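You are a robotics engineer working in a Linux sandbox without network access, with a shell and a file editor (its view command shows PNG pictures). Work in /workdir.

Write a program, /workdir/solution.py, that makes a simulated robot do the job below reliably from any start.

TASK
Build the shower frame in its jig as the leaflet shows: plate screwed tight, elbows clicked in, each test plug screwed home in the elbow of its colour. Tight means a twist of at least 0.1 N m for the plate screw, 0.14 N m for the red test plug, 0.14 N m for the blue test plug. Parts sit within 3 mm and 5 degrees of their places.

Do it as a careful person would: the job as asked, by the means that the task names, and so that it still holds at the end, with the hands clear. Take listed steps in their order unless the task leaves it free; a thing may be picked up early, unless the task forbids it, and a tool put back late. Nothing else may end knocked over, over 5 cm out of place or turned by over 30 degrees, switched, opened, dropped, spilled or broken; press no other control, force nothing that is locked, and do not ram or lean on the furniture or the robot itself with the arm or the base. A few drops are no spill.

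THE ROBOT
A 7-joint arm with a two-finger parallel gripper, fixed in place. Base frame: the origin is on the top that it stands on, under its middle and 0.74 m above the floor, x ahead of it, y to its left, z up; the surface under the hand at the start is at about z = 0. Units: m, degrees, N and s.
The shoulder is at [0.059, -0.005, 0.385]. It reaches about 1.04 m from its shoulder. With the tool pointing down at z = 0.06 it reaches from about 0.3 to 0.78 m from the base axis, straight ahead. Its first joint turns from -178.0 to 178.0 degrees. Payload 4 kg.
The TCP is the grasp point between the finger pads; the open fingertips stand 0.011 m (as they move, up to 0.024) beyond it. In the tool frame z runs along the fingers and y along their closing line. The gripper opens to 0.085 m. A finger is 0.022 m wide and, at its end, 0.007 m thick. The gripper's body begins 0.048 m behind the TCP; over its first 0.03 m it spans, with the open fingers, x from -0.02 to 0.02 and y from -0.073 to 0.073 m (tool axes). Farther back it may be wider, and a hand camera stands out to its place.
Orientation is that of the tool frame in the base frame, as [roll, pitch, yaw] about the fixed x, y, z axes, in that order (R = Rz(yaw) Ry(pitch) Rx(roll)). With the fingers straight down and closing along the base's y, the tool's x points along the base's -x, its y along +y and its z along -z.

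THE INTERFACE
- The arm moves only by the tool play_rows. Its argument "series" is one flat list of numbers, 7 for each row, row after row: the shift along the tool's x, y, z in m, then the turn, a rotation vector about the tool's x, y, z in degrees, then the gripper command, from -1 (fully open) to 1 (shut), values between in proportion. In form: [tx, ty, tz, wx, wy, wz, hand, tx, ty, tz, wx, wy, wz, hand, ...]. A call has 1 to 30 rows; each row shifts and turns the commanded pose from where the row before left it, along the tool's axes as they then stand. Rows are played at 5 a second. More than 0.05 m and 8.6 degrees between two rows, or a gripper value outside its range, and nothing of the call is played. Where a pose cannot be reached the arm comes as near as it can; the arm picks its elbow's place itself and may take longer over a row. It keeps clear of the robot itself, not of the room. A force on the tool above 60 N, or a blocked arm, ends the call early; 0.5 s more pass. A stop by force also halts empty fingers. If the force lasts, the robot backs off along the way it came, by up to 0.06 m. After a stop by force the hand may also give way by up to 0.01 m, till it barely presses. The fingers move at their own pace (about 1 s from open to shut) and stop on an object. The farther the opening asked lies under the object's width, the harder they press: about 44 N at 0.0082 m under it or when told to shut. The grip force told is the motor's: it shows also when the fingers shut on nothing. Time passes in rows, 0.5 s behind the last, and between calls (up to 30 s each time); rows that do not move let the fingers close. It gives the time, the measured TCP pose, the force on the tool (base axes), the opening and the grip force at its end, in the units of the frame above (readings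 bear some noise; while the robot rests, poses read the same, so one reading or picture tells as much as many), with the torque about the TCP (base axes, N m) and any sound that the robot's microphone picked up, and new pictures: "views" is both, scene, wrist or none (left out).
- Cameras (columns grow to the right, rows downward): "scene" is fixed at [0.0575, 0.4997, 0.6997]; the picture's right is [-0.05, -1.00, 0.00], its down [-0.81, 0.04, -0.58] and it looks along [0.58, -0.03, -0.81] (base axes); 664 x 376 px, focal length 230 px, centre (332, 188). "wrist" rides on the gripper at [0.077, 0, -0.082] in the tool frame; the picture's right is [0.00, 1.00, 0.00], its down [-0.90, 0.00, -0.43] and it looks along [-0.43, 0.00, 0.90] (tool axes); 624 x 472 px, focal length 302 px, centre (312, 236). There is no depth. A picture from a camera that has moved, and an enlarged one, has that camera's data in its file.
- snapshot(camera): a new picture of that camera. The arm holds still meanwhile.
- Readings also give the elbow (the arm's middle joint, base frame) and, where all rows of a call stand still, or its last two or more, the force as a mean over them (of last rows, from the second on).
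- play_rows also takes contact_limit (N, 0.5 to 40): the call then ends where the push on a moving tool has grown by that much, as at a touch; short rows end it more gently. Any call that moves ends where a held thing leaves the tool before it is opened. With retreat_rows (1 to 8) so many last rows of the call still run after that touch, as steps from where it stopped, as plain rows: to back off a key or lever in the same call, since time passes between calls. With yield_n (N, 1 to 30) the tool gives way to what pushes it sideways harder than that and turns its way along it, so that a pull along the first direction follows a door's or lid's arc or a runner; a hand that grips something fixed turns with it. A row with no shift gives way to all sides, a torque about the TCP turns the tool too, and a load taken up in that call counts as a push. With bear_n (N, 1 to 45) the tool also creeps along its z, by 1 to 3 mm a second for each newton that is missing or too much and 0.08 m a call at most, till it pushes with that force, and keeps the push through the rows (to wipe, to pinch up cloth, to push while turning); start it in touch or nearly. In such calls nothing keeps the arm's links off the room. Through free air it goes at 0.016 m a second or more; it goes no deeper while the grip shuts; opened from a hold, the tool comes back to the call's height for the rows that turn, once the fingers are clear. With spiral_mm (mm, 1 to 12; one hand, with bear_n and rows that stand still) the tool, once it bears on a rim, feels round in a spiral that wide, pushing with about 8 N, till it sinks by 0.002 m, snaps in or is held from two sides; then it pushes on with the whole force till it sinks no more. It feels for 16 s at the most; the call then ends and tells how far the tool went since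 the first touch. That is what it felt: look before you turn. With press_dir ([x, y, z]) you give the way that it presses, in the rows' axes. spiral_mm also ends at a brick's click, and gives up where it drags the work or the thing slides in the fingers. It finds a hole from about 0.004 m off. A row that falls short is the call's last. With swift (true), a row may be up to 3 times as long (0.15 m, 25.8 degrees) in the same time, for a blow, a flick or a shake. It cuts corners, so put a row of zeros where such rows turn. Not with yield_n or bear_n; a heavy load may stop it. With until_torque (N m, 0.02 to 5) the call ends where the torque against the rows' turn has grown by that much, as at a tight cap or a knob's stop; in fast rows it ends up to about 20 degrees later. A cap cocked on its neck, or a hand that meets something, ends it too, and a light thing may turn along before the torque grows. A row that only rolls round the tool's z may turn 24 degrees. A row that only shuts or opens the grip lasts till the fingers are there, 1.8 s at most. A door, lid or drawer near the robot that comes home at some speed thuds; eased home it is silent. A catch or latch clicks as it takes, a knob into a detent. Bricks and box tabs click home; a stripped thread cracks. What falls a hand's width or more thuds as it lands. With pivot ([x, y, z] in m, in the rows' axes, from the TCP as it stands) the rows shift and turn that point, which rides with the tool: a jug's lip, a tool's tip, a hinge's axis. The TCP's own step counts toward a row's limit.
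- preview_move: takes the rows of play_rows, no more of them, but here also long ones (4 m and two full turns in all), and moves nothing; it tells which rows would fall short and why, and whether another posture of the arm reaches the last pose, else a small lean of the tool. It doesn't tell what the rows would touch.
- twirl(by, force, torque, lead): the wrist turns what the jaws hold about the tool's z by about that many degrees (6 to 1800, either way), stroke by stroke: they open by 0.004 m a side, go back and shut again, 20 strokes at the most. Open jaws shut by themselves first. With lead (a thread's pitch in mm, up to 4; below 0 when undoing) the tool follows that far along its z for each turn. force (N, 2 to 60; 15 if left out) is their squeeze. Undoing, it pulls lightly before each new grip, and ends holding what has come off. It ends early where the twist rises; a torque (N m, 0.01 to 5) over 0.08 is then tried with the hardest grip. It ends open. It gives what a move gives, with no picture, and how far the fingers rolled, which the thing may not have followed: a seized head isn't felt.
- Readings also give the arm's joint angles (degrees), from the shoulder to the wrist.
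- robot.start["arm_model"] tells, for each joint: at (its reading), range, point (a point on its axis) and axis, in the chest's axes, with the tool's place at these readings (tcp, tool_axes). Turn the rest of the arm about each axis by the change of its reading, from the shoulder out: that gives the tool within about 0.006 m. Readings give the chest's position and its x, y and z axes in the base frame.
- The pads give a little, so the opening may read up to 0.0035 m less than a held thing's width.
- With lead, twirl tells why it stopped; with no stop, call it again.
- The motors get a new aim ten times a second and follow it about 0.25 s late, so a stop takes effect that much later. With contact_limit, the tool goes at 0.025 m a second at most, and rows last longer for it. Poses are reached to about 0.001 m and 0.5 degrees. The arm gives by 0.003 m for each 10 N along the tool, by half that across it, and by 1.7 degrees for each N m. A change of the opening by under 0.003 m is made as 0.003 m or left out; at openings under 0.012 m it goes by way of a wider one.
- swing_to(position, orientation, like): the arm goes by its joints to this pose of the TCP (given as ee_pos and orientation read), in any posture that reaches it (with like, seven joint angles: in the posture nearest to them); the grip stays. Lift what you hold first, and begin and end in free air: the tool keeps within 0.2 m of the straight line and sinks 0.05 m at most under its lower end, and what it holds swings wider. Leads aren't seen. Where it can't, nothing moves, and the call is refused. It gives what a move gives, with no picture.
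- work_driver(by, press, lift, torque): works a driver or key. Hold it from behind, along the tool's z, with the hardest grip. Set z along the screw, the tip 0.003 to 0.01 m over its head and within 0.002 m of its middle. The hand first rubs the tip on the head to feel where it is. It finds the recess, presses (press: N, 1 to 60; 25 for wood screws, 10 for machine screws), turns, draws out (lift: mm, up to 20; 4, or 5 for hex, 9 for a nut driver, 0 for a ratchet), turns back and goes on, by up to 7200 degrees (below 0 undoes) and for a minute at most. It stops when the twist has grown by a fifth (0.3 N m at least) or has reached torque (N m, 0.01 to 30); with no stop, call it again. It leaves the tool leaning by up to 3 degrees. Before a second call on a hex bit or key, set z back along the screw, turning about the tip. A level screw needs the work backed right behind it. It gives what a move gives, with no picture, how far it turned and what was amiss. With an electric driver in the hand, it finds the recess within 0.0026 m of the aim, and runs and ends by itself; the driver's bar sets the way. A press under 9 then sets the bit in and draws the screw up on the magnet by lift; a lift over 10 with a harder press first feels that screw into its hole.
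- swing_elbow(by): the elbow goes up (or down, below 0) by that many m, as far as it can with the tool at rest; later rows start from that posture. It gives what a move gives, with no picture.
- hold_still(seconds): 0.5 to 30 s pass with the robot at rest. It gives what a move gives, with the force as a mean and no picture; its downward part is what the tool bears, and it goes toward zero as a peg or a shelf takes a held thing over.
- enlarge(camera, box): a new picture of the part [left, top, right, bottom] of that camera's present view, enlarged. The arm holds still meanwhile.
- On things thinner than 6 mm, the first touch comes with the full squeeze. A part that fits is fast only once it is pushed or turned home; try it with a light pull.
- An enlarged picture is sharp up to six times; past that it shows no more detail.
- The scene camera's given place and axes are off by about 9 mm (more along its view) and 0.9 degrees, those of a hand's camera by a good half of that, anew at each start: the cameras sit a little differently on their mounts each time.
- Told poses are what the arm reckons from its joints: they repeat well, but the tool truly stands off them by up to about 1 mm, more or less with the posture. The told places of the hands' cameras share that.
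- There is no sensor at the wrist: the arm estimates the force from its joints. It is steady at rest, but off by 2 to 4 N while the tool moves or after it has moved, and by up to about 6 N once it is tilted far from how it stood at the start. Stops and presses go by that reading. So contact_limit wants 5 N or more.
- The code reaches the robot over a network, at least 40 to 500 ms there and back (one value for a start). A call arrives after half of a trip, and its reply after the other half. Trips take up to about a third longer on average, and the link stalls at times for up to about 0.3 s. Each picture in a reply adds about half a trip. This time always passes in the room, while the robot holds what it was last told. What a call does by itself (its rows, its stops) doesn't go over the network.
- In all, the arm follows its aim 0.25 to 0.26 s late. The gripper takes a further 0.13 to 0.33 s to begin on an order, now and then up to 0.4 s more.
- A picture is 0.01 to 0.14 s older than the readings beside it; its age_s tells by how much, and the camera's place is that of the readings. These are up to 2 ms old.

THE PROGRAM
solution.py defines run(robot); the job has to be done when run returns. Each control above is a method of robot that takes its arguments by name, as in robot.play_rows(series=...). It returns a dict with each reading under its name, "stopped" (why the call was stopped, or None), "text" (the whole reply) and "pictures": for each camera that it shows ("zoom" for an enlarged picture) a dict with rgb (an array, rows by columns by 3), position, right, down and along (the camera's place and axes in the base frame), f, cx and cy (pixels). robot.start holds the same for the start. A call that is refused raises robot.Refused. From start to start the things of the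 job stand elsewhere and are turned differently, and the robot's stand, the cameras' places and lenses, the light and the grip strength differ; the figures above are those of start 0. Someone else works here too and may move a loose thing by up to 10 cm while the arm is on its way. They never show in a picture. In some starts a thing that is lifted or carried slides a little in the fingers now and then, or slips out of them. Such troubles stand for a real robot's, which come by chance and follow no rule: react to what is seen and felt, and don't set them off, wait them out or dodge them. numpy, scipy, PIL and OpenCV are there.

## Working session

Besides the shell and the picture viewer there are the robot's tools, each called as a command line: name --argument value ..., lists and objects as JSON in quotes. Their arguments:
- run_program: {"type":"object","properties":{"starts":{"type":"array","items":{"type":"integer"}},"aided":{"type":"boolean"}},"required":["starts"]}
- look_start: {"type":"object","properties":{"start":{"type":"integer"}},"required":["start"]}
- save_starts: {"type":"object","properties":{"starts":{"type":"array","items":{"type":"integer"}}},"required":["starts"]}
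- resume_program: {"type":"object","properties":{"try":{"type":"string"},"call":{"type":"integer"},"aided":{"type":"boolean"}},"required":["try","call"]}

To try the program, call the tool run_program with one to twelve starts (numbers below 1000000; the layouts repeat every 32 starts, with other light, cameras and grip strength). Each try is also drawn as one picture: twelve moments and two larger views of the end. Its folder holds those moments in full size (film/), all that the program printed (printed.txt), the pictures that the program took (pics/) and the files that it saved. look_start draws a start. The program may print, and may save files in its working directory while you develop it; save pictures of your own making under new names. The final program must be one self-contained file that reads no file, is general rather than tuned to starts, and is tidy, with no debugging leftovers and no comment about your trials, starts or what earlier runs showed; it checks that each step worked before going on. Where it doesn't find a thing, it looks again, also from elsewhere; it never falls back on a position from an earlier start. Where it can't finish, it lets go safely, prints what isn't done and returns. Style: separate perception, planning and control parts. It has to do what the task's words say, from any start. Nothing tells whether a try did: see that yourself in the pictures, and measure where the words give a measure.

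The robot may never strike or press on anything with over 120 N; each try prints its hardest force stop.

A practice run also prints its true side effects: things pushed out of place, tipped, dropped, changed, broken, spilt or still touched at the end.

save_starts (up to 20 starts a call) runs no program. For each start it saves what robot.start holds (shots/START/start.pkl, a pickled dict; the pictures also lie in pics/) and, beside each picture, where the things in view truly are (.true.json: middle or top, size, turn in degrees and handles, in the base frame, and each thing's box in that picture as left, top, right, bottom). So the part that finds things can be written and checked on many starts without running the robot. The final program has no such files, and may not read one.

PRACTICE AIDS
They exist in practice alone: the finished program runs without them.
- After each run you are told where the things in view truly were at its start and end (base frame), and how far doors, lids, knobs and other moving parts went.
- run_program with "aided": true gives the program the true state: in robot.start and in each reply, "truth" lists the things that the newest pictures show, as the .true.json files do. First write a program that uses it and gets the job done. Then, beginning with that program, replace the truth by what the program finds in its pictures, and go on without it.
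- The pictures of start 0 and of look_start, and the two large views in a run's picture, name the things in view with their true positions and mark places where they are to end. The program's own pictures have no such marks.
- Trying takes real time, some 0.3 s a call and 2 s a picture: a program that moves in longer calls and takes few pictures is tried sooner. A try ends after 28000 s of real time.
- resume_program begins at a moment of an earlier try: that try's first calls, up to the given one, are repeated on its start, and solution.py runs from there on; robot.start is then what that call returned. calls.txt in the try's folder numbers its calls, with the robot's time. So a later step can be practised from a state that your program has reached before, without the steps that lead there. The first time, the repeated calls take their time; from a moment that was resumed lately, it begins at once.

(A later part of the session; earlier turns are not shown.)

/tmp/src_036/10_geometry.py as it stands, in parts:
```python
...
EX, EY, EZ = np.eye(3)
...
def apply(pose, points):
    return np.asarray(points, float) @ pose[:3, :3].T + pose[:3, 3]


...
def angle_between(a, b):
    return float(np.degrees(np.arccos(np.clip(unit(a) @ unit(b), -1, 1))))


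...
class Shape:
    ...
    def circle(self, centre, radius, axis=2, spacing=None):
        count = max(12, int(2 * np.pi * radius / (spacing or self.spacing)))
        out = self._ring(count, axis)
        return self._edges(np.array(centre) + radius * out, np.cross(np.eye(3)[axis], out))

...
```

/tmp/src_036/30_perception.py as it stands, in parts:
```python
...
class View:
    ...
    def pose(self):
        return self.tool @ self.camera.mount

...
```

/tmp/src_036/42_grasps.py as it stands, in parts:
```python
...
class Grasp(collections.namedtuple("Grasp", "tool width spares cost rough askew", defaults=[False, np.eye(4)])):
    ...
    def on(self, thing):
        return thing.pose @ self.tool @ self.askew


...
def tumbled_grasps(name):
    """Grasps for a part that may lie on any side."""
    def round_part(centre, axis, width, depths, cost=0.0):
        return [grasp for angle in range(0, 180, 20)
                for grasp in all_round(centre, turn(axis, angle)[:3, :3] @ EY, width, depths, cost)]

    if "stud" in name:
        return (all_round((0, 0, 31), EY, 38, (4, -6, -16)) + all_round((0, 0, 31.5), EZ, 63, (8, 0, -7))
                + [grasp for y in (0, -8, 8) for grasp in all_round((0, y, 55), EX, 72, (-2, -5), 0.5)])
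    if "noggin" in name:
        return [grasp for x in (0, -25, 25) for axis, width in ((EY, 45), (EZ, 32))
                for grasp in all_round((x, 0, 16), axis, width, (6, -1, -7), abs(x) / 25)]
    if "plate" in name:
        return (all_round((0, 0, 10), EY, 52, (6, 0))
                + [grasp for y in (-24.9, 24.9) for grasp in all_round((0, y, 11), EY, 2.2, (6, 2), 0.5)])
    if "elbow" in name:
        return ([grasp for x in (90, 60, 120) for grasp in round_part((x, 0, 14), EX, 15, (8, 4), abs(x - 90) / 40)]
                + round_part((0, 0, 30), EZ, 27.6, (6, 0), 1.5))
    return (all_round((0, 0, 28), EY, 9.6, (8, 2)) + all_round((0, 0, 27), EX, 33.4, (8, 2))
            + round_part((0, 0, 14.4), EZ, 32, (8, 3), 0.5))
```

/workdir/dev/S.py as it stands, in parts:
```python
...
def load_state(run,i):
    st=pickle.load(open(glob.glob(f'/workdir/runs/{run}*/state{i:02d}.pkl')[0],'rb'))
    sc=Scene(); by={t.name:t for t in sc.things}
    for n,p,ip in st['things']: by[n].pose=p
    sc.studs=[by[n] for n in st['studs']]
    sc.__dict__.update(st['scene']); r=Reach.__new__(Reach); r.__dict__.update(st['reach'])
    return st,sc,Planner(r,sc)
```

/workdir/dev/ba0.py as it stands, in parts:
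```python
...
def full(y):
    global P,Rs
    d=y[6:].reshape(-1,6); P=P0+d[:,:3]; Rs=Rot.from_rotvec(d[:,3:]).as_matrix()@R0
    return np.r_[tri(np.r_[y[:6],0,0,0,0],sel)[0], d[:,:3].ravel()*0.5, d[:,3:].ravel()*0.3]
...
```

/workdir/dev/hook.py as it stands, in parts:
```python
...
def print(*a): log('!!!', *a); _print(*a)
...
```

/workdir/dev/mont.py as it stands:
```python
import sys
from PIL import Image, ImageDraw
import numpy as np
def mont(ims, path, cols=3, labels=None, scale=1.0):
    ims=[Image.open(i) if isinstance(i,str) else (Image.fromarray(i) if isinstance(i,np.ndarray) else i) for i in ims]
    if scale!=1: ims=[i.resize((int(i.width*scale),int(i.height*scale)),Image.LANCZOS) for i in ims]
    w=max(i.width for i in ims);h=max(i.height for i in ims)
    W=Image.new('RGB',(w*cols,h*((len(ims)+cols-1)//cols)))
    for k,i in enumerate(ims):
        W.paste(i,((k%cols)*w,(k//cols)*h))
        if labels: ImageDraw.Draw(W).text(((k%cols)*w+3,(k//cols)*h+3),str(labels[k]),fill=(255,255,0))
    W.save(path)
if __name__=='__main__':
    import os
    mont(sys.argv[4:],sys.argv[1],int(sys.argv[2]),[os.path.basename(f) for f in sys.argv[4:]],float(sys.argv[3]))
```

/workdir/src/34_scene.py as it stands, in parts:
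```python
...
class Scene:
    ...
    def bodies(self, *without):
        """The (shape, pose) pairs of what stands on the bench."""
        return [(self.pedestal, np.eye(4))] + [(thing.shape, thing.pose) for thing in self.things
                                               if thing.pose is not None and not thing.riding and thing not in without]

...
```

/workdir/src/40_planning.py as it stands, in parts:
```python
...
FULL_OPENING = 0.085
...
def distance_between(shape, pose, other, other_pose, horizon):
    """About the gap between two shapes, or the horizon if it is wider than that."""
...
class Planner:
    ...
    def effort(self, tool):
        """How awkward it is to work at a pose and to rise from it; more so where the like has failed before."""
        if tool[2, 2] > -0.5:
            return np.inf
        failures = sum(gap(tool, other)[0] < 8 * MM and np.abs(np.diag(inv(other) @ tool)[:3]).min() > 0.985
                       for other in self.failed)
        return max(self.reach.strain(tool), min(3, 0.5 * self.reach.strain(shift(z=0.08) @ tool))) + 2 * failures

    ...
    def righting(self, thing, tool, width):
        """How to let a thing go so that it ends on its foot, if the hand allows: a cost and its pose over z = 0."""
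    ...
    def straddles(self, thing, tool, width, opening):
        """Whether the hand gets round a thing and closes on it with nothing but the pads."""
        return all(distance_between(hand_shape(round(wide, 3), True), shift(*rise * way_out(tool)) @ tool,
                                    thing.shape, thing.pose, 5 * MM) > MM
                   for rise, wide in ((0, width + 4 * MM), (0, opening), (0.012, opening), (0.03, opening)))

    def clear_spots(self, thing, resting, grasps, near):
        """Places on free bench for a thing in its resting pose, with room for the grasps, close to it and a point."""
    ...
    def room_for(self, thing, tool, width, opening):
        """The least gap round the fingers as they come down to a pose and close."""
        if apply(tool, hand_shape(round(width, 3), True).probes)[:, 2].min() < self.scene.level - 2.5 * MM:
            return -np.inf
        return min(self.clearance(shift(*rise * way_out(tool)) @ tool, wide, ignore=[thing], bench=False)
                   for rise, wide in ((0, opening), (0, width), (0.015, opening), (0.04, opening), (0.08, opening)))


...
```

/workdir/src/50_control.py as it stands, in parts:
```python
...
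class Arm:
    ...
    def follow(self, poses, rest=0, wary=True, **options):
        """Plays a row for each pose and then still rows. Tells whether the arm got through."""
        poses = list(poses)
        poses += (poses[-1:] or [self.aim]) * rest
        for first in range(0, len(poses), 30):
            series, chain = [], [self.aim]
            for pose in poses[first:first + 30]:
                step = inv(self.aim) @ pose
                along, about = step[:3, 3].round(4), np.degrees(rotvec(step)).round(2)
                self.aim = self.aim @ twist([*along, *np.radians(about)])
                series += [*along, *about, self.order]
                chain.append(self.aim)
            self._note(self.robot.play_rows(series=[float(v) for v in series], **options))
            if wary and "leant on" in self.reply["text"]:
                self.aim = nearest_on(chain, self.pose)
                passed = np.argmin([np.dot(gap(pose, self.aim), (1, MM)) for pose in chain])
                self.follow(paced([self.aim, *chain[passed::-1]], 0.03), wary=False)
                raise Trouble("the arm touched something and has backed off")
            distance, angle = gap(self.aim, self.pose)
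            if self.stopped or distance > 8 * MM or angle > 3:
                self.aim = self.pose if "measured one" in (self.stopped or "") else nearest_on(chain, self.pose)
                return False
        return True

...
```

```bash
cd /workdir; n=$(grep -n '!!! red test plug tight' runs/039_start141/log.txt | head -1 | cut -d: -f1); sed -n "$((n-22)),$((n+42))p" runs/039_start141/log.txt | sed 's/ q\[.*\] ez0...//; s/, /,/g; s/play_rows/p/; s/stopped in row \([0-9]*\).*/STOP \1/' | cut -c1-175
```

```text
 fit182 refit red test plug s0.69 n206 (355.5 239.8 111.3 y-31.58 t0.0) d[0.09 0.2  0.1 ][ 0.    0.   -0.28]
  #831 p 4  t1723.2 [355.2,239.6,175.6] [-179.9,0.0,148.3] F[-0.4,0.1,2.1] T[0.05,0.12,-0.11] w13.7 g0
  #832 p 7 {'contact_limit': 6} t1725.4 [355.5,239.4,155.0] [-179.9,0.0,148.3] F[0.0,0.6,1.9] T[0.06,0.09,0.03] w13.7 g0
  #833 p 30 {'until_torque': 0.3} t1732.2 [355.1,239.8,155.0] [-179.9,0.1,-41.7] F[0.5,0.1,1.5] T[0.07,0.2,0.13] w14.0 g1
  #834 p 1  t1733.2 [355.9,239.7,155.7] [-179.9,0.1,-31.7] F[0.4,-0.6,1.5] T[0.12,0.06,-0.01] w13.7 g0
  #835 p 1  t1734.6 [355.8,239.7,155.7] [-179.9,0.1,-31.8] F[0.4,-0.6,1.7] T[0.13,0.06,-0.04] w26.8 g0
  #836 p 5  t1736.4 [355.7,240.5,180.6] [-179.9,0.1,-31.7] F[0.6,-0.4,1.2] T[0.09,0.14,0.03] w26.8 g0
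  #837 p 1  t1738.0 [355.8,240.4,180.4] [-179.9,0.1,-31.7] F[0.6,-0.3,1.3] T[0.09,0.15,0.04] w13.7 g0
  #838 p 3  t1739.6 [355.6,239.8,210.0] [-179.9,0.1,-31.7] F[0.6,1.3,1.4] T[-0.06,0.18,-0.01] w13.7 g0
  #839 swing_to 0 {'like': [39,26,0,115,0,39,109]} t1748.0 [355.4,240.1,210.5] [-179.9,0.1,148.3] F[1.2,-0.5,2.0] T[0.17,0.26,0.0] w13.7 g0
  #840 p 5  t1749.8 [355.5,239.7,180.8] [-179.8,0.1,148.3] F[0.0,-1.3,2.0] T[0.3,0.17,0.11] w13.7 g0
 fit183 refit red test plug s0.68 n206 (355.4 239.6 110.5 y148.81 t0.0) d[0.03 0.2  0.05][0.   0.   0.51]
  #842 p 4  t1751.9 [355.6,240.0,174.0] [-179.8,0.1,148.8] F[-0.4,-1.0,1.4] T[0.27,-0.02,0.15] w13.7 g0
  #843 p 6 {'contact_limit': 6} t1753.9 [354.8,239.8,155.0] [179.8,0.0,148.8] F[-0.5,-0.1,1.8] T[0.11,0.16,0.0] w13.7 g0
  #844 p 30 {'until_torque': 0.3} t1760.7 [355.0,240.1,154.7] [-179.9,0.1,-41.2] F[0.6,-0.3,1.5] T[0.17,0.19,0.03] w14.0 g1
  #845 p 1  t1761.6 [355.9,239.5,154.1] [-180.0,0.1,-31.1] F[-0.6,0.2,1.1] T[0.24,-0.03,0.01] w13.7 g0
  #846 p 1  t1763.2 [355.8,239.5,154.2] [180.0,0.1,-31.3] F[-0.7,0.2,1.1] T[0.22,-0.03,0.02] w26.8 g0
  #847 p 5  t1765.0 [355.0,239.7,179.7] [-179.9,0.1,-31.3] F[-1.1,-0.5,2.4] T[0.28,0.16,-0.03] w26.8 g0
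  #848 p 1  t1766.4 [355.1,239.6,179.5] [-179.9,0.1,-31.3] F[-1.2,-0.4,2.5] T[0.26,0.15,-0.04] w13.7 g0
  #849 swing_to 0 {'like': [39,29,0,117,0,34,110]} t1774.4 [355.5,239.6,180.1] [179.9,0.1,148.6] F[0.5,-0.2,0.9] T[0.12,0.28,-0.03] w14.4 g0 heard: pop
  #850 p 5  t1776.2 [355.5,239.4,180.0] [179.9,0.1,148.6] F[0.5,-0.3,0.8] T[0.12,0.29,-0.05] w14.4 g0
 fit184 refit red test plug s0.33 n242 (354.4 240.3 110.8 y-33.73 t0.0) d[-1.14  0.11  1.26][ 0.    0.   -2.53]
!!! red test plug tight: the red test plug doesn't show in its elbow
  #852 p 1  t1778.7 [355.5,239.5,180.0] [179.9,0.1,148.6] F[0.4,-0.2,0.9] T[0.11,0.27,-0.05] w84.8 g0
  #853 swing_to 0 {'like': [47,13,0,121,0,46,91]} t1780.6 [278.8,236.1,265.1] [180.0,0.0,138.2] F[-1.0,0.4,0.9] T[0.04,-0.04,0.03] w84.8 g0
  #855 swing_to 0 {'like': [49,13,0,122,0,45,-30]} t1788.2 [269.1,237.5,264.8] [-180.0,0.1,18.4] F[-0.5,-1.3,2.0] T[0.26,0.06,0.02] w84.8 g0
 fit185 refit red elbow s0.56 n848 (354.6 239.7 83.2 y-179.75 t3.3) d[ 0.61 -0.17  1.09][3.14 0.96 0.38]
  #857 p 1  t1791.2 [269.1,237.5,264.6] [-180.0,0.1,18.4] F[-0.5,-1.3,1.9] T[0.27,0.07,0.02] w0.0 g39
  #858 swing_to 0 {'like': [39,29,0,117,0,34,0]} t1793.8 [355.5,239.7,182.5] [-180.0,0.1,39.3] F[0.0,0.3,0.5] T[-0.02,0.26,-0.06] w0.0 g39
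  #859 p 11 {'contact_limit': 6} t1796.2 [354.6,239.7,173.6] [180.0,0.0,39.2] F[0.2,0.1,2.7] T[0.07,0.14,-0.1] w0.0 g39 STOP 8
  #860 p 7 {'bear_n': 25} t1798.4 [355.5,240.2,172.7] [180.0,-0.2,39.2] F[-2.3,-3.0,26.8] T[-0.04,0.33,-0.08] w0.0 g39
  #861 p 7 {'bear_n': 35} t1800.6 [356.0,241.4,172.5] [180.0,-0.2,39.2] F[-3.4,-3.2,35.8] T[-0.08,0.39,-0.01] w0.0 g39
  #862 p 7 {'bear_n': 45} t1802.8 [356.5,241.4,172.4] [179.9,-0.2,39.2] F[-4.3,-4.8,44.9] T[-0.15,0.45,0.01] w0.0 g39
  #863 p 7  t1805.0 [356.6,239.7,171.4] [179.9,-0.3,39.2] F[-5.2,-7.6,50.0] T[-0.06,0.32,-0.1] w0.0 g39
  #864 p 7 {'bear_n': 2} t1807.2 [354.3,239.5,173.1] [180.0,0.0,39.2] F[0.9,-1.1,2.9] T[0.22,0.3,-0.09] w0.0 g39
  #865 p 7  t1809.4 [354.1,239.8,213.4] [180.0,0.0,39.2] F[-0.4,1.1,1.9] T[-0.2,0.15,0.01] w0.0 g39
  #866 p 1  t1811.6 [354.0,239.7,213.1] [180.0,0.0,39.2] F[-0.4,1.0,1.9] T[-0.18,0.16,0.01] w85.2 g0
  #867 p 6  t1813.6 [299.4,233.9,235.3] [-180.0,-0.1,44.1] F[-0.7,0.6,1.5] T[0.0,0.13,-0.04] w85.2 g0
  #869 swing_to 0 {'like': [46,19,0,121,0,41,-61]} t1818.0 [296.5,242.6,235.1] [-179.8,-0.1,-15.7] F[-0.2,0.7,2.3] T[0.1,0.0,-0.07] w85.2 g0
 fit186 refit mixer plate s0.72 n1196 (355.2 165.3 78.1 y-89.97 t0.0) d[-0.38  0.41  0.  ][0.   0.   0.09]
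 fit187 refit clip noggin s0.78 n1096 (234.8 165.2 46.2 y89.97 t0.0) d[-0.17 -0.25  0.  ][0.   0.   0.02]
  #871 swing_to 0 {'like': [46,7,0,111,0,61,-57]} t1820.7 [291.0,235.4,342.7] [179.9,-0.2,-11.7] F[-0.7,0.1,3.4] T[0.09,0.14,-0.08] w85.2 g0
 round screw stand s0.00 n0
  #873 swing_to 0 {'like': [46,15,0,120,0,45,-46]} t1823.3 [288.3,239.1,257.1] [179.7,0.0,0.3] F[0.3,-0.9,2.5] T[0.33,0.11,-0.11] w85.2 g0
 fit189 refit red elbow s0.50 n429 (355.5 240.6 81.1 y-179.95 t0.0) d[-0.91 -0.87 -1.02][ 0.   0.  -0.2]
  #875 p 1  t1825.9 [288.4,239.2,257.6] [179.7,0.0,0.3] F[0.4,-1.0,2.5] T[0.34,0.1,-0.11] w35.6 g0
  #876 swing_to 0 {'like': [49,28,0,130,0,22,-49]} t1828.1 [265.1,240.2,156.0] [-180.0,0.0,0.2] F[-1.7,-0.1,2.7] T[0.12,-0.13,0.03] w35.6 g0
 fit190 refit red elbow s0.58 n352 (355.0 240.8 80.4 y-179.80 t0.0) d[ 0.6  -0.19 -0.64][0.   0.   0.15]
  #878 p 4  t1830.2 [265.2,240.4,155.7] [-180.0,-0.1,0.2] F[-1.5,-0.4,2.7] T[0.28,0.0,-0.04] w35.6 g0
  #879 p 12 {'contact_limit': 9} t1833.4 [265.5,240.5,108.3] [-180.0,-0.1,0.2] F[0.1,-1.5,1.8] T[0.29,0.22,-0.09] w35.6 g0
  #880 p 1  t1835.1 [265.4,240.4,108.2] [-180.0,-0.1,0.2] F[0.1,-1.5,1.7] T[0.27,0.07,-0.11] w14.8 g49
  #881 p 5  t1836.9 [265.2,241.0,120.4] [-180.0,0.0,0.2] F[-2.2,-0.3,-1.1] T[0.02,-0.15,-0.03] w14.8 g48
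 fit191 weigh red elbow s0.49 n207 d[-0.18  0.25  1.52][ 0.53  0.93 -0.08]
  #883 p 5  t1839.3 [265.9,240.7,139.7] [-179.7,0.8,0.3] F[-1.3,0.4,-0.6] T[0.02,-0.07,-0.05] w14.8 g49
 fit192 weigh red elbow s0.54 n205 d[-0.27  0.15  0.74][0.72 0.26 0.03]
  #885 p 6  t1841.9 [265.6,239.5,122.8] [-178.6,1.1,0.3] F[-1.2,-0.3,0.4] T[0.07,0.08,0.01] w14.8 g48
  #886 p 11 {'contact_limit': 10} t1844.9 [265.7,239.4,108.8] [-178.7,0.5,0.3] F[-2.3,-0.3,4.0] T[0.14,-0.32,0.06] w14.8 g49
  #887 p 1  t1846.7 [266.0,239.5,109.0] [-178.7,0.6,0.2] F[-1.0,0.1,1.9] T[0.17,0.03,-0.02] w24.4 g0
  #888 p 6  t1848.7 [266.2,238.5,157.1] [-178.5,1.0,0.2] F[-1.0,-0.3,1.0] T[0.16,-0.03,0.08] w24.8 g0
  #889 p 1  t1850.9 [266.1,238.5,156.8] [-178.5,1.1,0.2] F[-1.2,-0.5,0.9] T[0.19,-0.07,0.07] w84.8 g0
  #890 swing_to 0 {'like': [49,13,0,122,0,45,-61]} t1853.1 [268.6,240.9,265.5] [-179.8,0.1,-11.8] F[-1.1,0.9,1.6] T[0.11,-0.09,-0.05] w84.8 g0
  #892 swing_to 0 {'like': [47,13,0,121,0,46,61]} t1860.7 [275.9,235.2,264.5] [179.8,0.1,108.3] F[-1.5,1.3,1.3] T[-0.01,-0.09,-0.04] w84.8 g0
 fit193 refit red elbow s0.58 n823 (356.0 239.6 83.4 y-179.70 t2.3) d[-0.87  0.7   1.32][2.12 1.   0.2 ]
  #894 p 1  t1863.7 [275.8,235.2,264.4] [179.8,0.1,108.2] F[-1.4,1.3,1.2] T[-0.04,-0.09,-0.03] w0.0 g38
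  #895 swing_to 0 {'like': [39,29,0,117,0,34,0]} t1867.8 [356.0,239.7,182.9] [-179.9,0.2,39.1] F[-0.1,0.0,1.0] T[0.1,0.13,0.02] w0.0 g37
```

```bash
cd /workdir && for r in 138 140 142 143 144; do echo == $r; grep -A40000 'DROP' runs/039_start$r/log.txt | grep 'hunt \|guess\|anyhow\|   ->\|truth\|found (\|!!!\|===' | python3 -c "
import sys,re
name=None;n=0;last=[]
for l in sys.stdin:
    l=l.rstrip()
    if l.startswith(' hunt'): name=l.split()[1:3]
    if 'truth' in l and len(l)>250: continue
    if l.startswith('==='): continue
    last.append(l[:170])
k={'138':(0,9),'140':(6,22),'142':(0,22),'143':(-62,-44),'144':(0,8)}['$r']
print('\n'.join(last[k[0]:k[1]]))"; done
```

```text
== 138
!!! DROP first stud [0.12 0.6  0.16] [20.  3. -4.]
!!! left stud in the jig: the first stud has left the fingers
 hunt first stud (122.8 616.6 0.4 y13.02 t20.3)
  guess hunt01 [0.12 0.61] 0.25
   -> [0.15 0.55 0.04] cpu 2
  search_anyhow hunt02 [0.15 0.55] 0.192
   -> True cpu 10
  truth housed stud [0.148, 0.544, 0.019] 8.0 t90; housed stud [0.296, 0.031, 0.047] 0.0 t0;
 found (143.6 575.9 20.8 y7.92 t90.0) middle [147.9  544.68  20.79]
== 140
!!! drilled noggin on the studs: the drilled noggin has left the fingers
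 hunt drilled noggin (396.4 313.6 1.4 y11.67 t17.9)
  guess hunt01 [0.4  0.31] 0.25
   -> [0.36 0.44 0.03] cpu 2
  search_anyhow hunt02 [0.36 0.44] 0.264
   -> True cpu 11
  truth drilled noggin [0.353, 0.446, 0.016] 8.0 t180; clip noggin [0.331, 0.31, 0.029] 0.0 t0;
 found (352.5 446.1 32.4 y-171.69 t179.8) middle [352.43 446.17  16.36]
 hunt drilled noggin (116.3 474.2 38.2 y-128.08 t129.8)
  truth drilled noggin [0.137, 0.457, 0.016] 52.0 t180; clip noggin [0.331, 0.31, 0.029] 0.0 t0;
 found (137.0 456.3 32.7 y-127.96 t179.9) middle [137.04 456.38  16.74]
 hunt drilled noggin (115.9 474.4 38.3 y-127.91 t130.1)
  guess hunt03 [0.13 0.47] 0.25
   -> [0.13 0.44 0.04] cpu 1
  search_anyhow hunt04 [0.13 0.44] 0.264
   -> True cpu 11
== 142
!!! DROP clip noggin [0.3  0.22 0.15] [20.  4.  9.]
!!! clip noggin on the studs: the clip noggin has left the fingers
 hunt clip noggin (297.5 223.2 0.1 y45.76 t13.3)
  guess hunt01 [0.3  0.22] 0.25
   -> [0.27 0.23 0.08] cpu 1
  search_anyhow hunt02 [0.27 0.23] 0.264
   -> False cpu 14
  guess hunt03 [0.3  0.17] 0.7
   -> [0.25 0.22 0.08] cpu 3
  search_anyhow hunt04 [0.25 0.22] 0.264
   -> False cpu 13
  truth drilled noggin [0.356, 0.166, 0.062] 90.0 t0; clip noggin [0.272, 0.228, 0.085] -155.0 t21;
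!!! clip noggin on the studs: can't find the clip noggin
 hunt clip noggin (297.5 223.2 0.1 y45.76 t13.3)
  guess hunt05 [0.3  0.22] 0.25
   -> [0.28 0.23 0.08] cpu 1
  search_anyhow hunt06 [0.28 0.23] 0.264
   -> False cpu 10
  guess hunt07 [0.3  0.17] 0.7
   -> [0.25 0.22 0.08] cpu 3
  search_anyhow hunt08 [0.25 0.22] 0.264
   -> False cpu 12
== 143
  guess hunt05 [0.3  0.06] 0.7
   -> [0.68 0.7  0.14] cpu 3
  search_anyhow hunt06 [0.68 0.7 ] 0.0822
   -> False cpu 8
  truth red test plug [0.356, 0.141, 0.129] 179.0 t0; blue test plug [0.464, -0.146, 0.013] -109.0 t117;
!!! blue test plug in its elbow: can't find the blue test plug
 hunt blue test plug (436.9 -113.8 0.6 y10.19 t25.0)
  guess hunt07 [ 0.44 -0.11] 0.25
   -> [ 0.47 -0.14  0.02] cpu 1
  search_anyhow hunt08 [ 0.47 -0.14] 0.0822
   -> False cpu 11
  guess hunt09 [0.3  0.06] 0.7
   -> [0.68 0.7  0.14] cpu 3
  search_anyhow hunt10 [0.68 0.7 ] 0.0822
   -> False cpu 8
  truth red test plug [0.356, 0.141, 0.129] 179.0 t0; blue test plug [0.464, -0.146, 0.013] -109.0 t117;
!!! blue test plug in its elbow: can't find the blue test plug
 hunt blue test plug (436.9 -113.8 0.6 y10.19 t25.0)
== 144
!!! DROP second stud [0.33 0.07 0.16] [-33.   9.  -9.]
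!!! right stud in the jig: the second stud has left the fingers
 hunt second stud (345.9 39.3 0.5 y-160.74 t31.7)
  guess hunt03 [0.34 0.05] 0.25
   -> [ 0.4  -0.02  0.04] cpu 2
  search_anyhow hunt04 [ 0.4  -0.02] 0.192
   -> True cpu 12
  truth housed stud [0.283, 0.704, 0.032] -172.0 t0; housed stud [0.4, -0.027, 0.021] 21.0 t86;
```

```bash
cd /workdir && cat src/33_tumbled.py
```

```text
# -----------------------------------------------------------------------------
# Finding a thing that has tumbled: the room that its colours fill in all views
# -----------------------------------------------------------------------------

COLOUR_TABLE = (18, 56, 48)


def colour_cells(rgb):
    """The cell of a coarse table of colours that each pixel falls in."""
    red, green, blue = np.moveaxis(np.log(rgb.astype(np.float32) + 8), -1, 0)
    parts = (green - 2) * 5, (red - green) * 16 + 20, (blue - green) * 16 + 24
    return np.ravel_multi_index([part.astype(int) for part in parts], COLOUR_TABLE, mode="clip")


def palette(cells):
    """How common each cell of the table of colours is among some pixels."""
    counts = np.bincount(cells, minlength=np.prod(COLOUR_TABLE)).reshape(COLOUR_TABLE)
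    return ndimage.gaussian_filter(counts / max(len(cells), 1), (1.5, 1, 1)).ravel() + 1e-6


def palette_of(shape, pose, views, others):
    points, cells = apply(pose, shape.filling), []
    for view in views:
        columns, rows = view.project(points[view.shows(points, others)])[0].round().astype(int).T
        cells.append(colour_cells(view.rgb[rows, columns]))
    return palette(np.concatenate(cells))


def backdrop(view, bodies, level, step):
    """For every step-th pixel, which body it should show (-1: the bench) and how deep that lies."""
    rows, columns = np.mgrid[:view.size[1]:step, :view.size[0]:step]
    rays, eye = view.rays(np.c_[columns.ravel(), rows.ravel()]) @ view.pose[:3, :3].T, view.pose[:3, 3]
    label, depth = np.full(len(rays), -1), (level - eye[2]) / rays[:, 2].clip(max=-1e-3)
    for number, (shape, pose) in enumerate(bodies):
        entry = shape.entry(apply(inv(pose), eye), rays @ pose[:3, :3])
        label[entry < depth] = number
        depth = np.minimum(depth, entry)
    return label.reshape(rows.shape), depth.reshape(rows.shape) * (view.open_pixels()[::step, ::step] > 0)


class Hull:
    """For each cell of the room round a point, how well the views agree that a thing's colours fill it."""

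    STEP = 3

    def __init__(self, views, colours, bodies, level, centre, span, cell=4 * MM):
        self.cell = cell
        self.low = np.r_[np.subtract(centre, span), level - 2 * self.cell]
        self.counts = np.r_[[round(2 * span / self.cell)] * 2, round(0.176 / self.cell)]
        backdrops = [backdrop(view, bodies, level, self.STEP) for view in views]
        seen = np.array([colour_cells(view.rgb[::self.STEP, ::self.STEP]) for view in views])
        labels, depths = (np.array(part) for part in zip(*backdrops))
        votes = np.zeros(seen.shape, np.float32)
        for label in np.unique(labels):
            here = (labels == label) & (depths > 0)
            votes[here] = np.log(colours / palette(seen[here]))[seen[here]].clip(-4, 1.5) / 1.5

        def filling(cells):
            total, count = 0, 0
            for view, vote, depth in zip(views, votes, depths):
                pixels, distance = view.project(cells)
                at = pixels[:, ::-1].T / self.STEP
                free = distance < ndimage.map_coordinates(depth, at, order=0) + cell
                total, count = total + ndimage.map_coordinates(vote, at, order=1) * free, count + free
            fill = np.where(cells[:, 2] < level, -3, total / np.maximum(count, 2) - 0.3 * (count < 2))
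            for shape, pose in bodies:
                local = apply(inv(pose), cells)
                inside = np.all((local > shape.bounds[0]) & (local < shape.bounds[1]), axis=1)
                inside[inside] = shape.distance(local[inside]) < -MM
                fill[inside] = -3
            return fill

        count = np.prod(self.counts)
        self.fill = np.concatenate([filling(self.places(part)) for part in np.array_split(np.arange(count), 20)])

    def places(self, numbers):
        return self.low + (np.transpose(np.unravel_index(numbers, self.counts)) + 0.5) * self.cell

    def likeliest(self, shape, allowed=None):
        """The cells that a shape most likely fills, the best first."""
        volume = np.prod(np.ptp(shape.bounds, axis=0)) / self.cell ** 3
        smooth = ndimage.gaussian_filter(self.fill.reshape(self.counts).clip(-1), np.clip(volume ** (1 / 3) / 8, 1, 2))
        if allowed:
            smooth[~allowed(self.places(np.arange(0, smooth.size, self.counts[2]))).reshape(self.counts[:2])] = -3
        return self.places(np.argsort(-smooth.ravel())[:int(volume) + 20])

    def score(self, points, rotations, middles):
        """How well a cloud of points fits at many poses; what lies lower counts a little more."""
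        placed = points @ rotations.transpose(0, 2, 1) + middles[:, None]
        index = np.moveaxis(((placed - self.low) / self.cell).astype(np.int32), -1, 0)
        return self.fill[np.ravel_multi_index(index, self.counts, mode="clip")].mean(1) - 4 * middles[:, 2]

    def poses(self, shape):
        """A likely pose for each side that the shape may lie on, and for each of these the other way round."""
        random, middle = np.random.default_rng(0), shape.filling.mean(0)
        points = shape.filling - middle
        sizes = np.array([np.delete(points, axis, 1).std(0).max() for axis in range(3)])
        likely = self.likeliest(shape)
        for up in (EZ, EY, -EY, -EZ) + (EX, -EX) * bool(sizes.max() < 2 * sizes.min()):
            headings = random.uniform(-180, 180, 12000)
            rotations = Rotation.from_euler("z", headings[:, None], degrees=True).as_matrix() @ stood_on(up)[:3, :3]
            middles = random.choice(likely, len(headings)) + random.normal(0, 6 * MM, (len(headings), 3))
            scores = np.concatenate([self.score(points[:80], rotations[i:i + 1000], middles[i:i + 1000])
                                     for i in range(0, len(headings), 1000)])
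            for side in SIDES:
                best = np.argmax(scores - 9 * (side * wrap(headings - headings[scores.argmax()] + 90) < 0))
                rotation, place = rotations[best], middles[best]
                for spread in np.geomspace(8 * MM, 1.5 * MM, 16):
                    steps = random.normal(0, spread, (200, 6)) * (random.random((200, 6)) < 0.5)
                    steps[0] = 0
                    turned = rotation @ Rotation.from_rotvec(0.4 * steps[:, 3:] / sizes).as_matrix()
                    best = self.score(points, turned, place + steps[:, :3]).argmax()
                    rotation, place = turned[best], place + steps[best, :3]
                pose = shift(*(place - rotation @ middle))
                pose[:3, :3] = rotation
                yield pose
```

```bash
cd /workdir/dev && sed -i 's/all_round((0, y, 55), EX, 72, (-2, -5), 0.5)/all_round((0, y, 55), EX, 74, (-2, -5), 0.5)/' ../src/42_grasps.py && cat > t26.py <<'EOF'
from S import *
st,sc,pl=load_state('039_start138',99); t=sc.studs[1]; print(t.name,t.pose.round(3))
for o in sc.things:
    if o.pose is not None and o is not t and distance_between(t.shape,t.pose,o.shape,o.pose,0.1)<0.1: print(o.name,distance_between(t.shape,t.pose,o.shape,o.pose,0.1))
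rows=[]
for g in tumbled_grasps(t.name):
    tool=g.on(t); e=pl.effort(tool)
    if np.isfinite(e):
        c,rest=pl.righting(t,g.tool,g.width); op=min(g.width+2*g.spares[-1],FULL_OPENING)
        rows.append((c+g.cost+e+2*(1+tool[2,2]),round(g.width*1e3),round(angle_between(tool[:3,2],-EZ)),round(e,1),round(c,1),round(angle_between(rest[:3,2],EZ)),pl.straddles(t,tool,g.width,op),round(pl.room_for(t,tool,g.width,op)*1e3,1),g,rest))
for r in sorted(rows,key=lambda r:r[0])[:40]:
    print(round(r[0],1),*r[1:-2], len(pl.clear_spots(t,r[-1],[r[-2]],t.middle)) if r[6] and r[7]>2 else '', end=' | ')
EOF
python t26.py
```

```text
first stud [[ 0.99  0.    0.14  0.14]
 [ 0.14 -0.   -0.99  0.58]
 [-0.    1.   -0.    0.02]
 [ 0.    0.    0.    1.  ]]
drilled noggin 0.021497666052861783
clip noggin 0.06971599083449465
1.5 74 45 0.0 0.4 0 True -15.2  | 1.5 74 45 0.0 0.4 0 True -17.2  | 1.5 74 45 0.0 0.4 0 True -9.5  | 1.5 74 30 0.0 0.7 0 False 8.2  | 1.5 74 30 0.0 0.7 0 False 5.6  | 1.5 74 30 0.0 0.7 0 False 11.2  | 1.7 74 45 0.0 0.4 0 True -15.2  | 1.7 74 45 0.0 0.4 0 True -17.2  | 1.7 74 45 0.0 0.4 0 True -9.5  | 1.8 74 30 0.0 0.7 0 True 9.7 0 | 1.8 74 30 0.0 0.7 0 True 6.1 0 | 1.8 74 30 0.0 0.7 0 True 10.7 0 | 1.8 74 15 0.0 1.2 8 False 15.3  | 1.9 74 15 0.0 1.3 13 False 14.1  | 1.9 74 15 0.0 1.3 13 False 12.8  | 1.9 63 15 0.0 1.9 25 True 20.0 0 | 2.0 63 15 0.1 1.9 25 True 20.0 0 | 2.1 74 15 0.0 1.2 8 False 13.7  | 2.1 74 15 0.0 1.2 8 False 15.4  | 2.1 63 15 0.1 1.9 25 True 20.0 0 | 2.1 74 15 0.0 1.3 13 False 12.1  | 2.1 63 0 0.0 2.1 40 True 20.0 0 | 2.2 63 30 0.1 1.8 20 True 20.0 0 | 2.2 63 30 0.2 1.8 20 True 20.0 0 | 2.3 63 0 0.2 2.1 40 True 20.0 0 | 2.4 74 0 0.0 1.9 25 False 17.3  | 2.4 74 0 0.0 1.9 25 False 17.3  | 2.4 74 0 0.0 1.9 25 False 17.3  | 2.6 63 15 0.0 1.9 25 True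 20.0 0 | 2.6 74 0 0.0 1.9 25 False 17.3  | 2.6 74 0 0.0 1.9 25 False 17.3  | 2.6 74 0 0.0 1.9 25 False 17.3  | 2.6 63 0 0.0 1.9 30 True 20.0 0 | 2.7 63 15 0.1 1.9 25 True 20.0 0 | 2.7 63 15 0.1 1.9 25 True 20.0 0 | 2.8 63 45 0.4 1.8 20 False 20.0  | 2.8 63 45 0.4 1.8 20 False 13.1  | 2.8 63 0 0.2 1.9 30 True 20.0 0 | 2.8 63 15 0.9 1.9 25 True 20.0 0 | 2.8 63 30 0.1 1.8 20 True 20.0 0 | 
```

```bash
cd /workdir/dev && cat >> t26.py <<'EOF'
print()
r=[r for r in sorted(rows,key=lambda r:r[0]) if r[6] and r[7]>2]
import matplotlib; matplotlib.use('Agg')
EOF
cat > t27.py <<'EOF'
from S import *
from PIL import Image
def plan_view(sc,extra=(),k=700):
    im=np.full((int(1.1*k),int(1.7*k),3),255,np.uint8)
    px=lambda P: np.c_[(0.95-P[:,1])*k,(0.9-P[:,0])*k].round().astype(np.int32)
    for sh,p,c in [(*b,(120,120,120)) for b in sc.bodies()]+list(extra):
        for cs in sh.corners: cv2.polylines(im,[cv2.convexHull(px(apply(p,cs)))],True,c,1)
    cv2.polylines(im,[px(apply(sc.jig.pose,[(-.4,-.66,0),(.41,-.66,0),(.41,.66,0),(-.4,.66,0)]))],True,(255,0,0),1)
    for r in (0.33,0.54): cv2.circle(im,px(np.array([[0.059,0]]))[0],int(r*k),(0,0,255),1)
    return im
if __name__=='__main__':
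    st,sc,pl=load_state('039_start138',99)
    a=plan_view(sc,k=420); b=np.array(Image.open('/workdir/runs/039_start138/film/'+sorted(__import__('os').listdir('/workdir/runs/039_start138/film'))[-1]).convert('RGB'))
    b=cv2.resize(b,(int(b.shape[1]*a.shape[0]/b.shape[0]),a.shape[0])); Image.fromarray(np.hstack([a,b])).save('/tmp/a.png')
EOF
python t27.py
```

```text
(no output)
```

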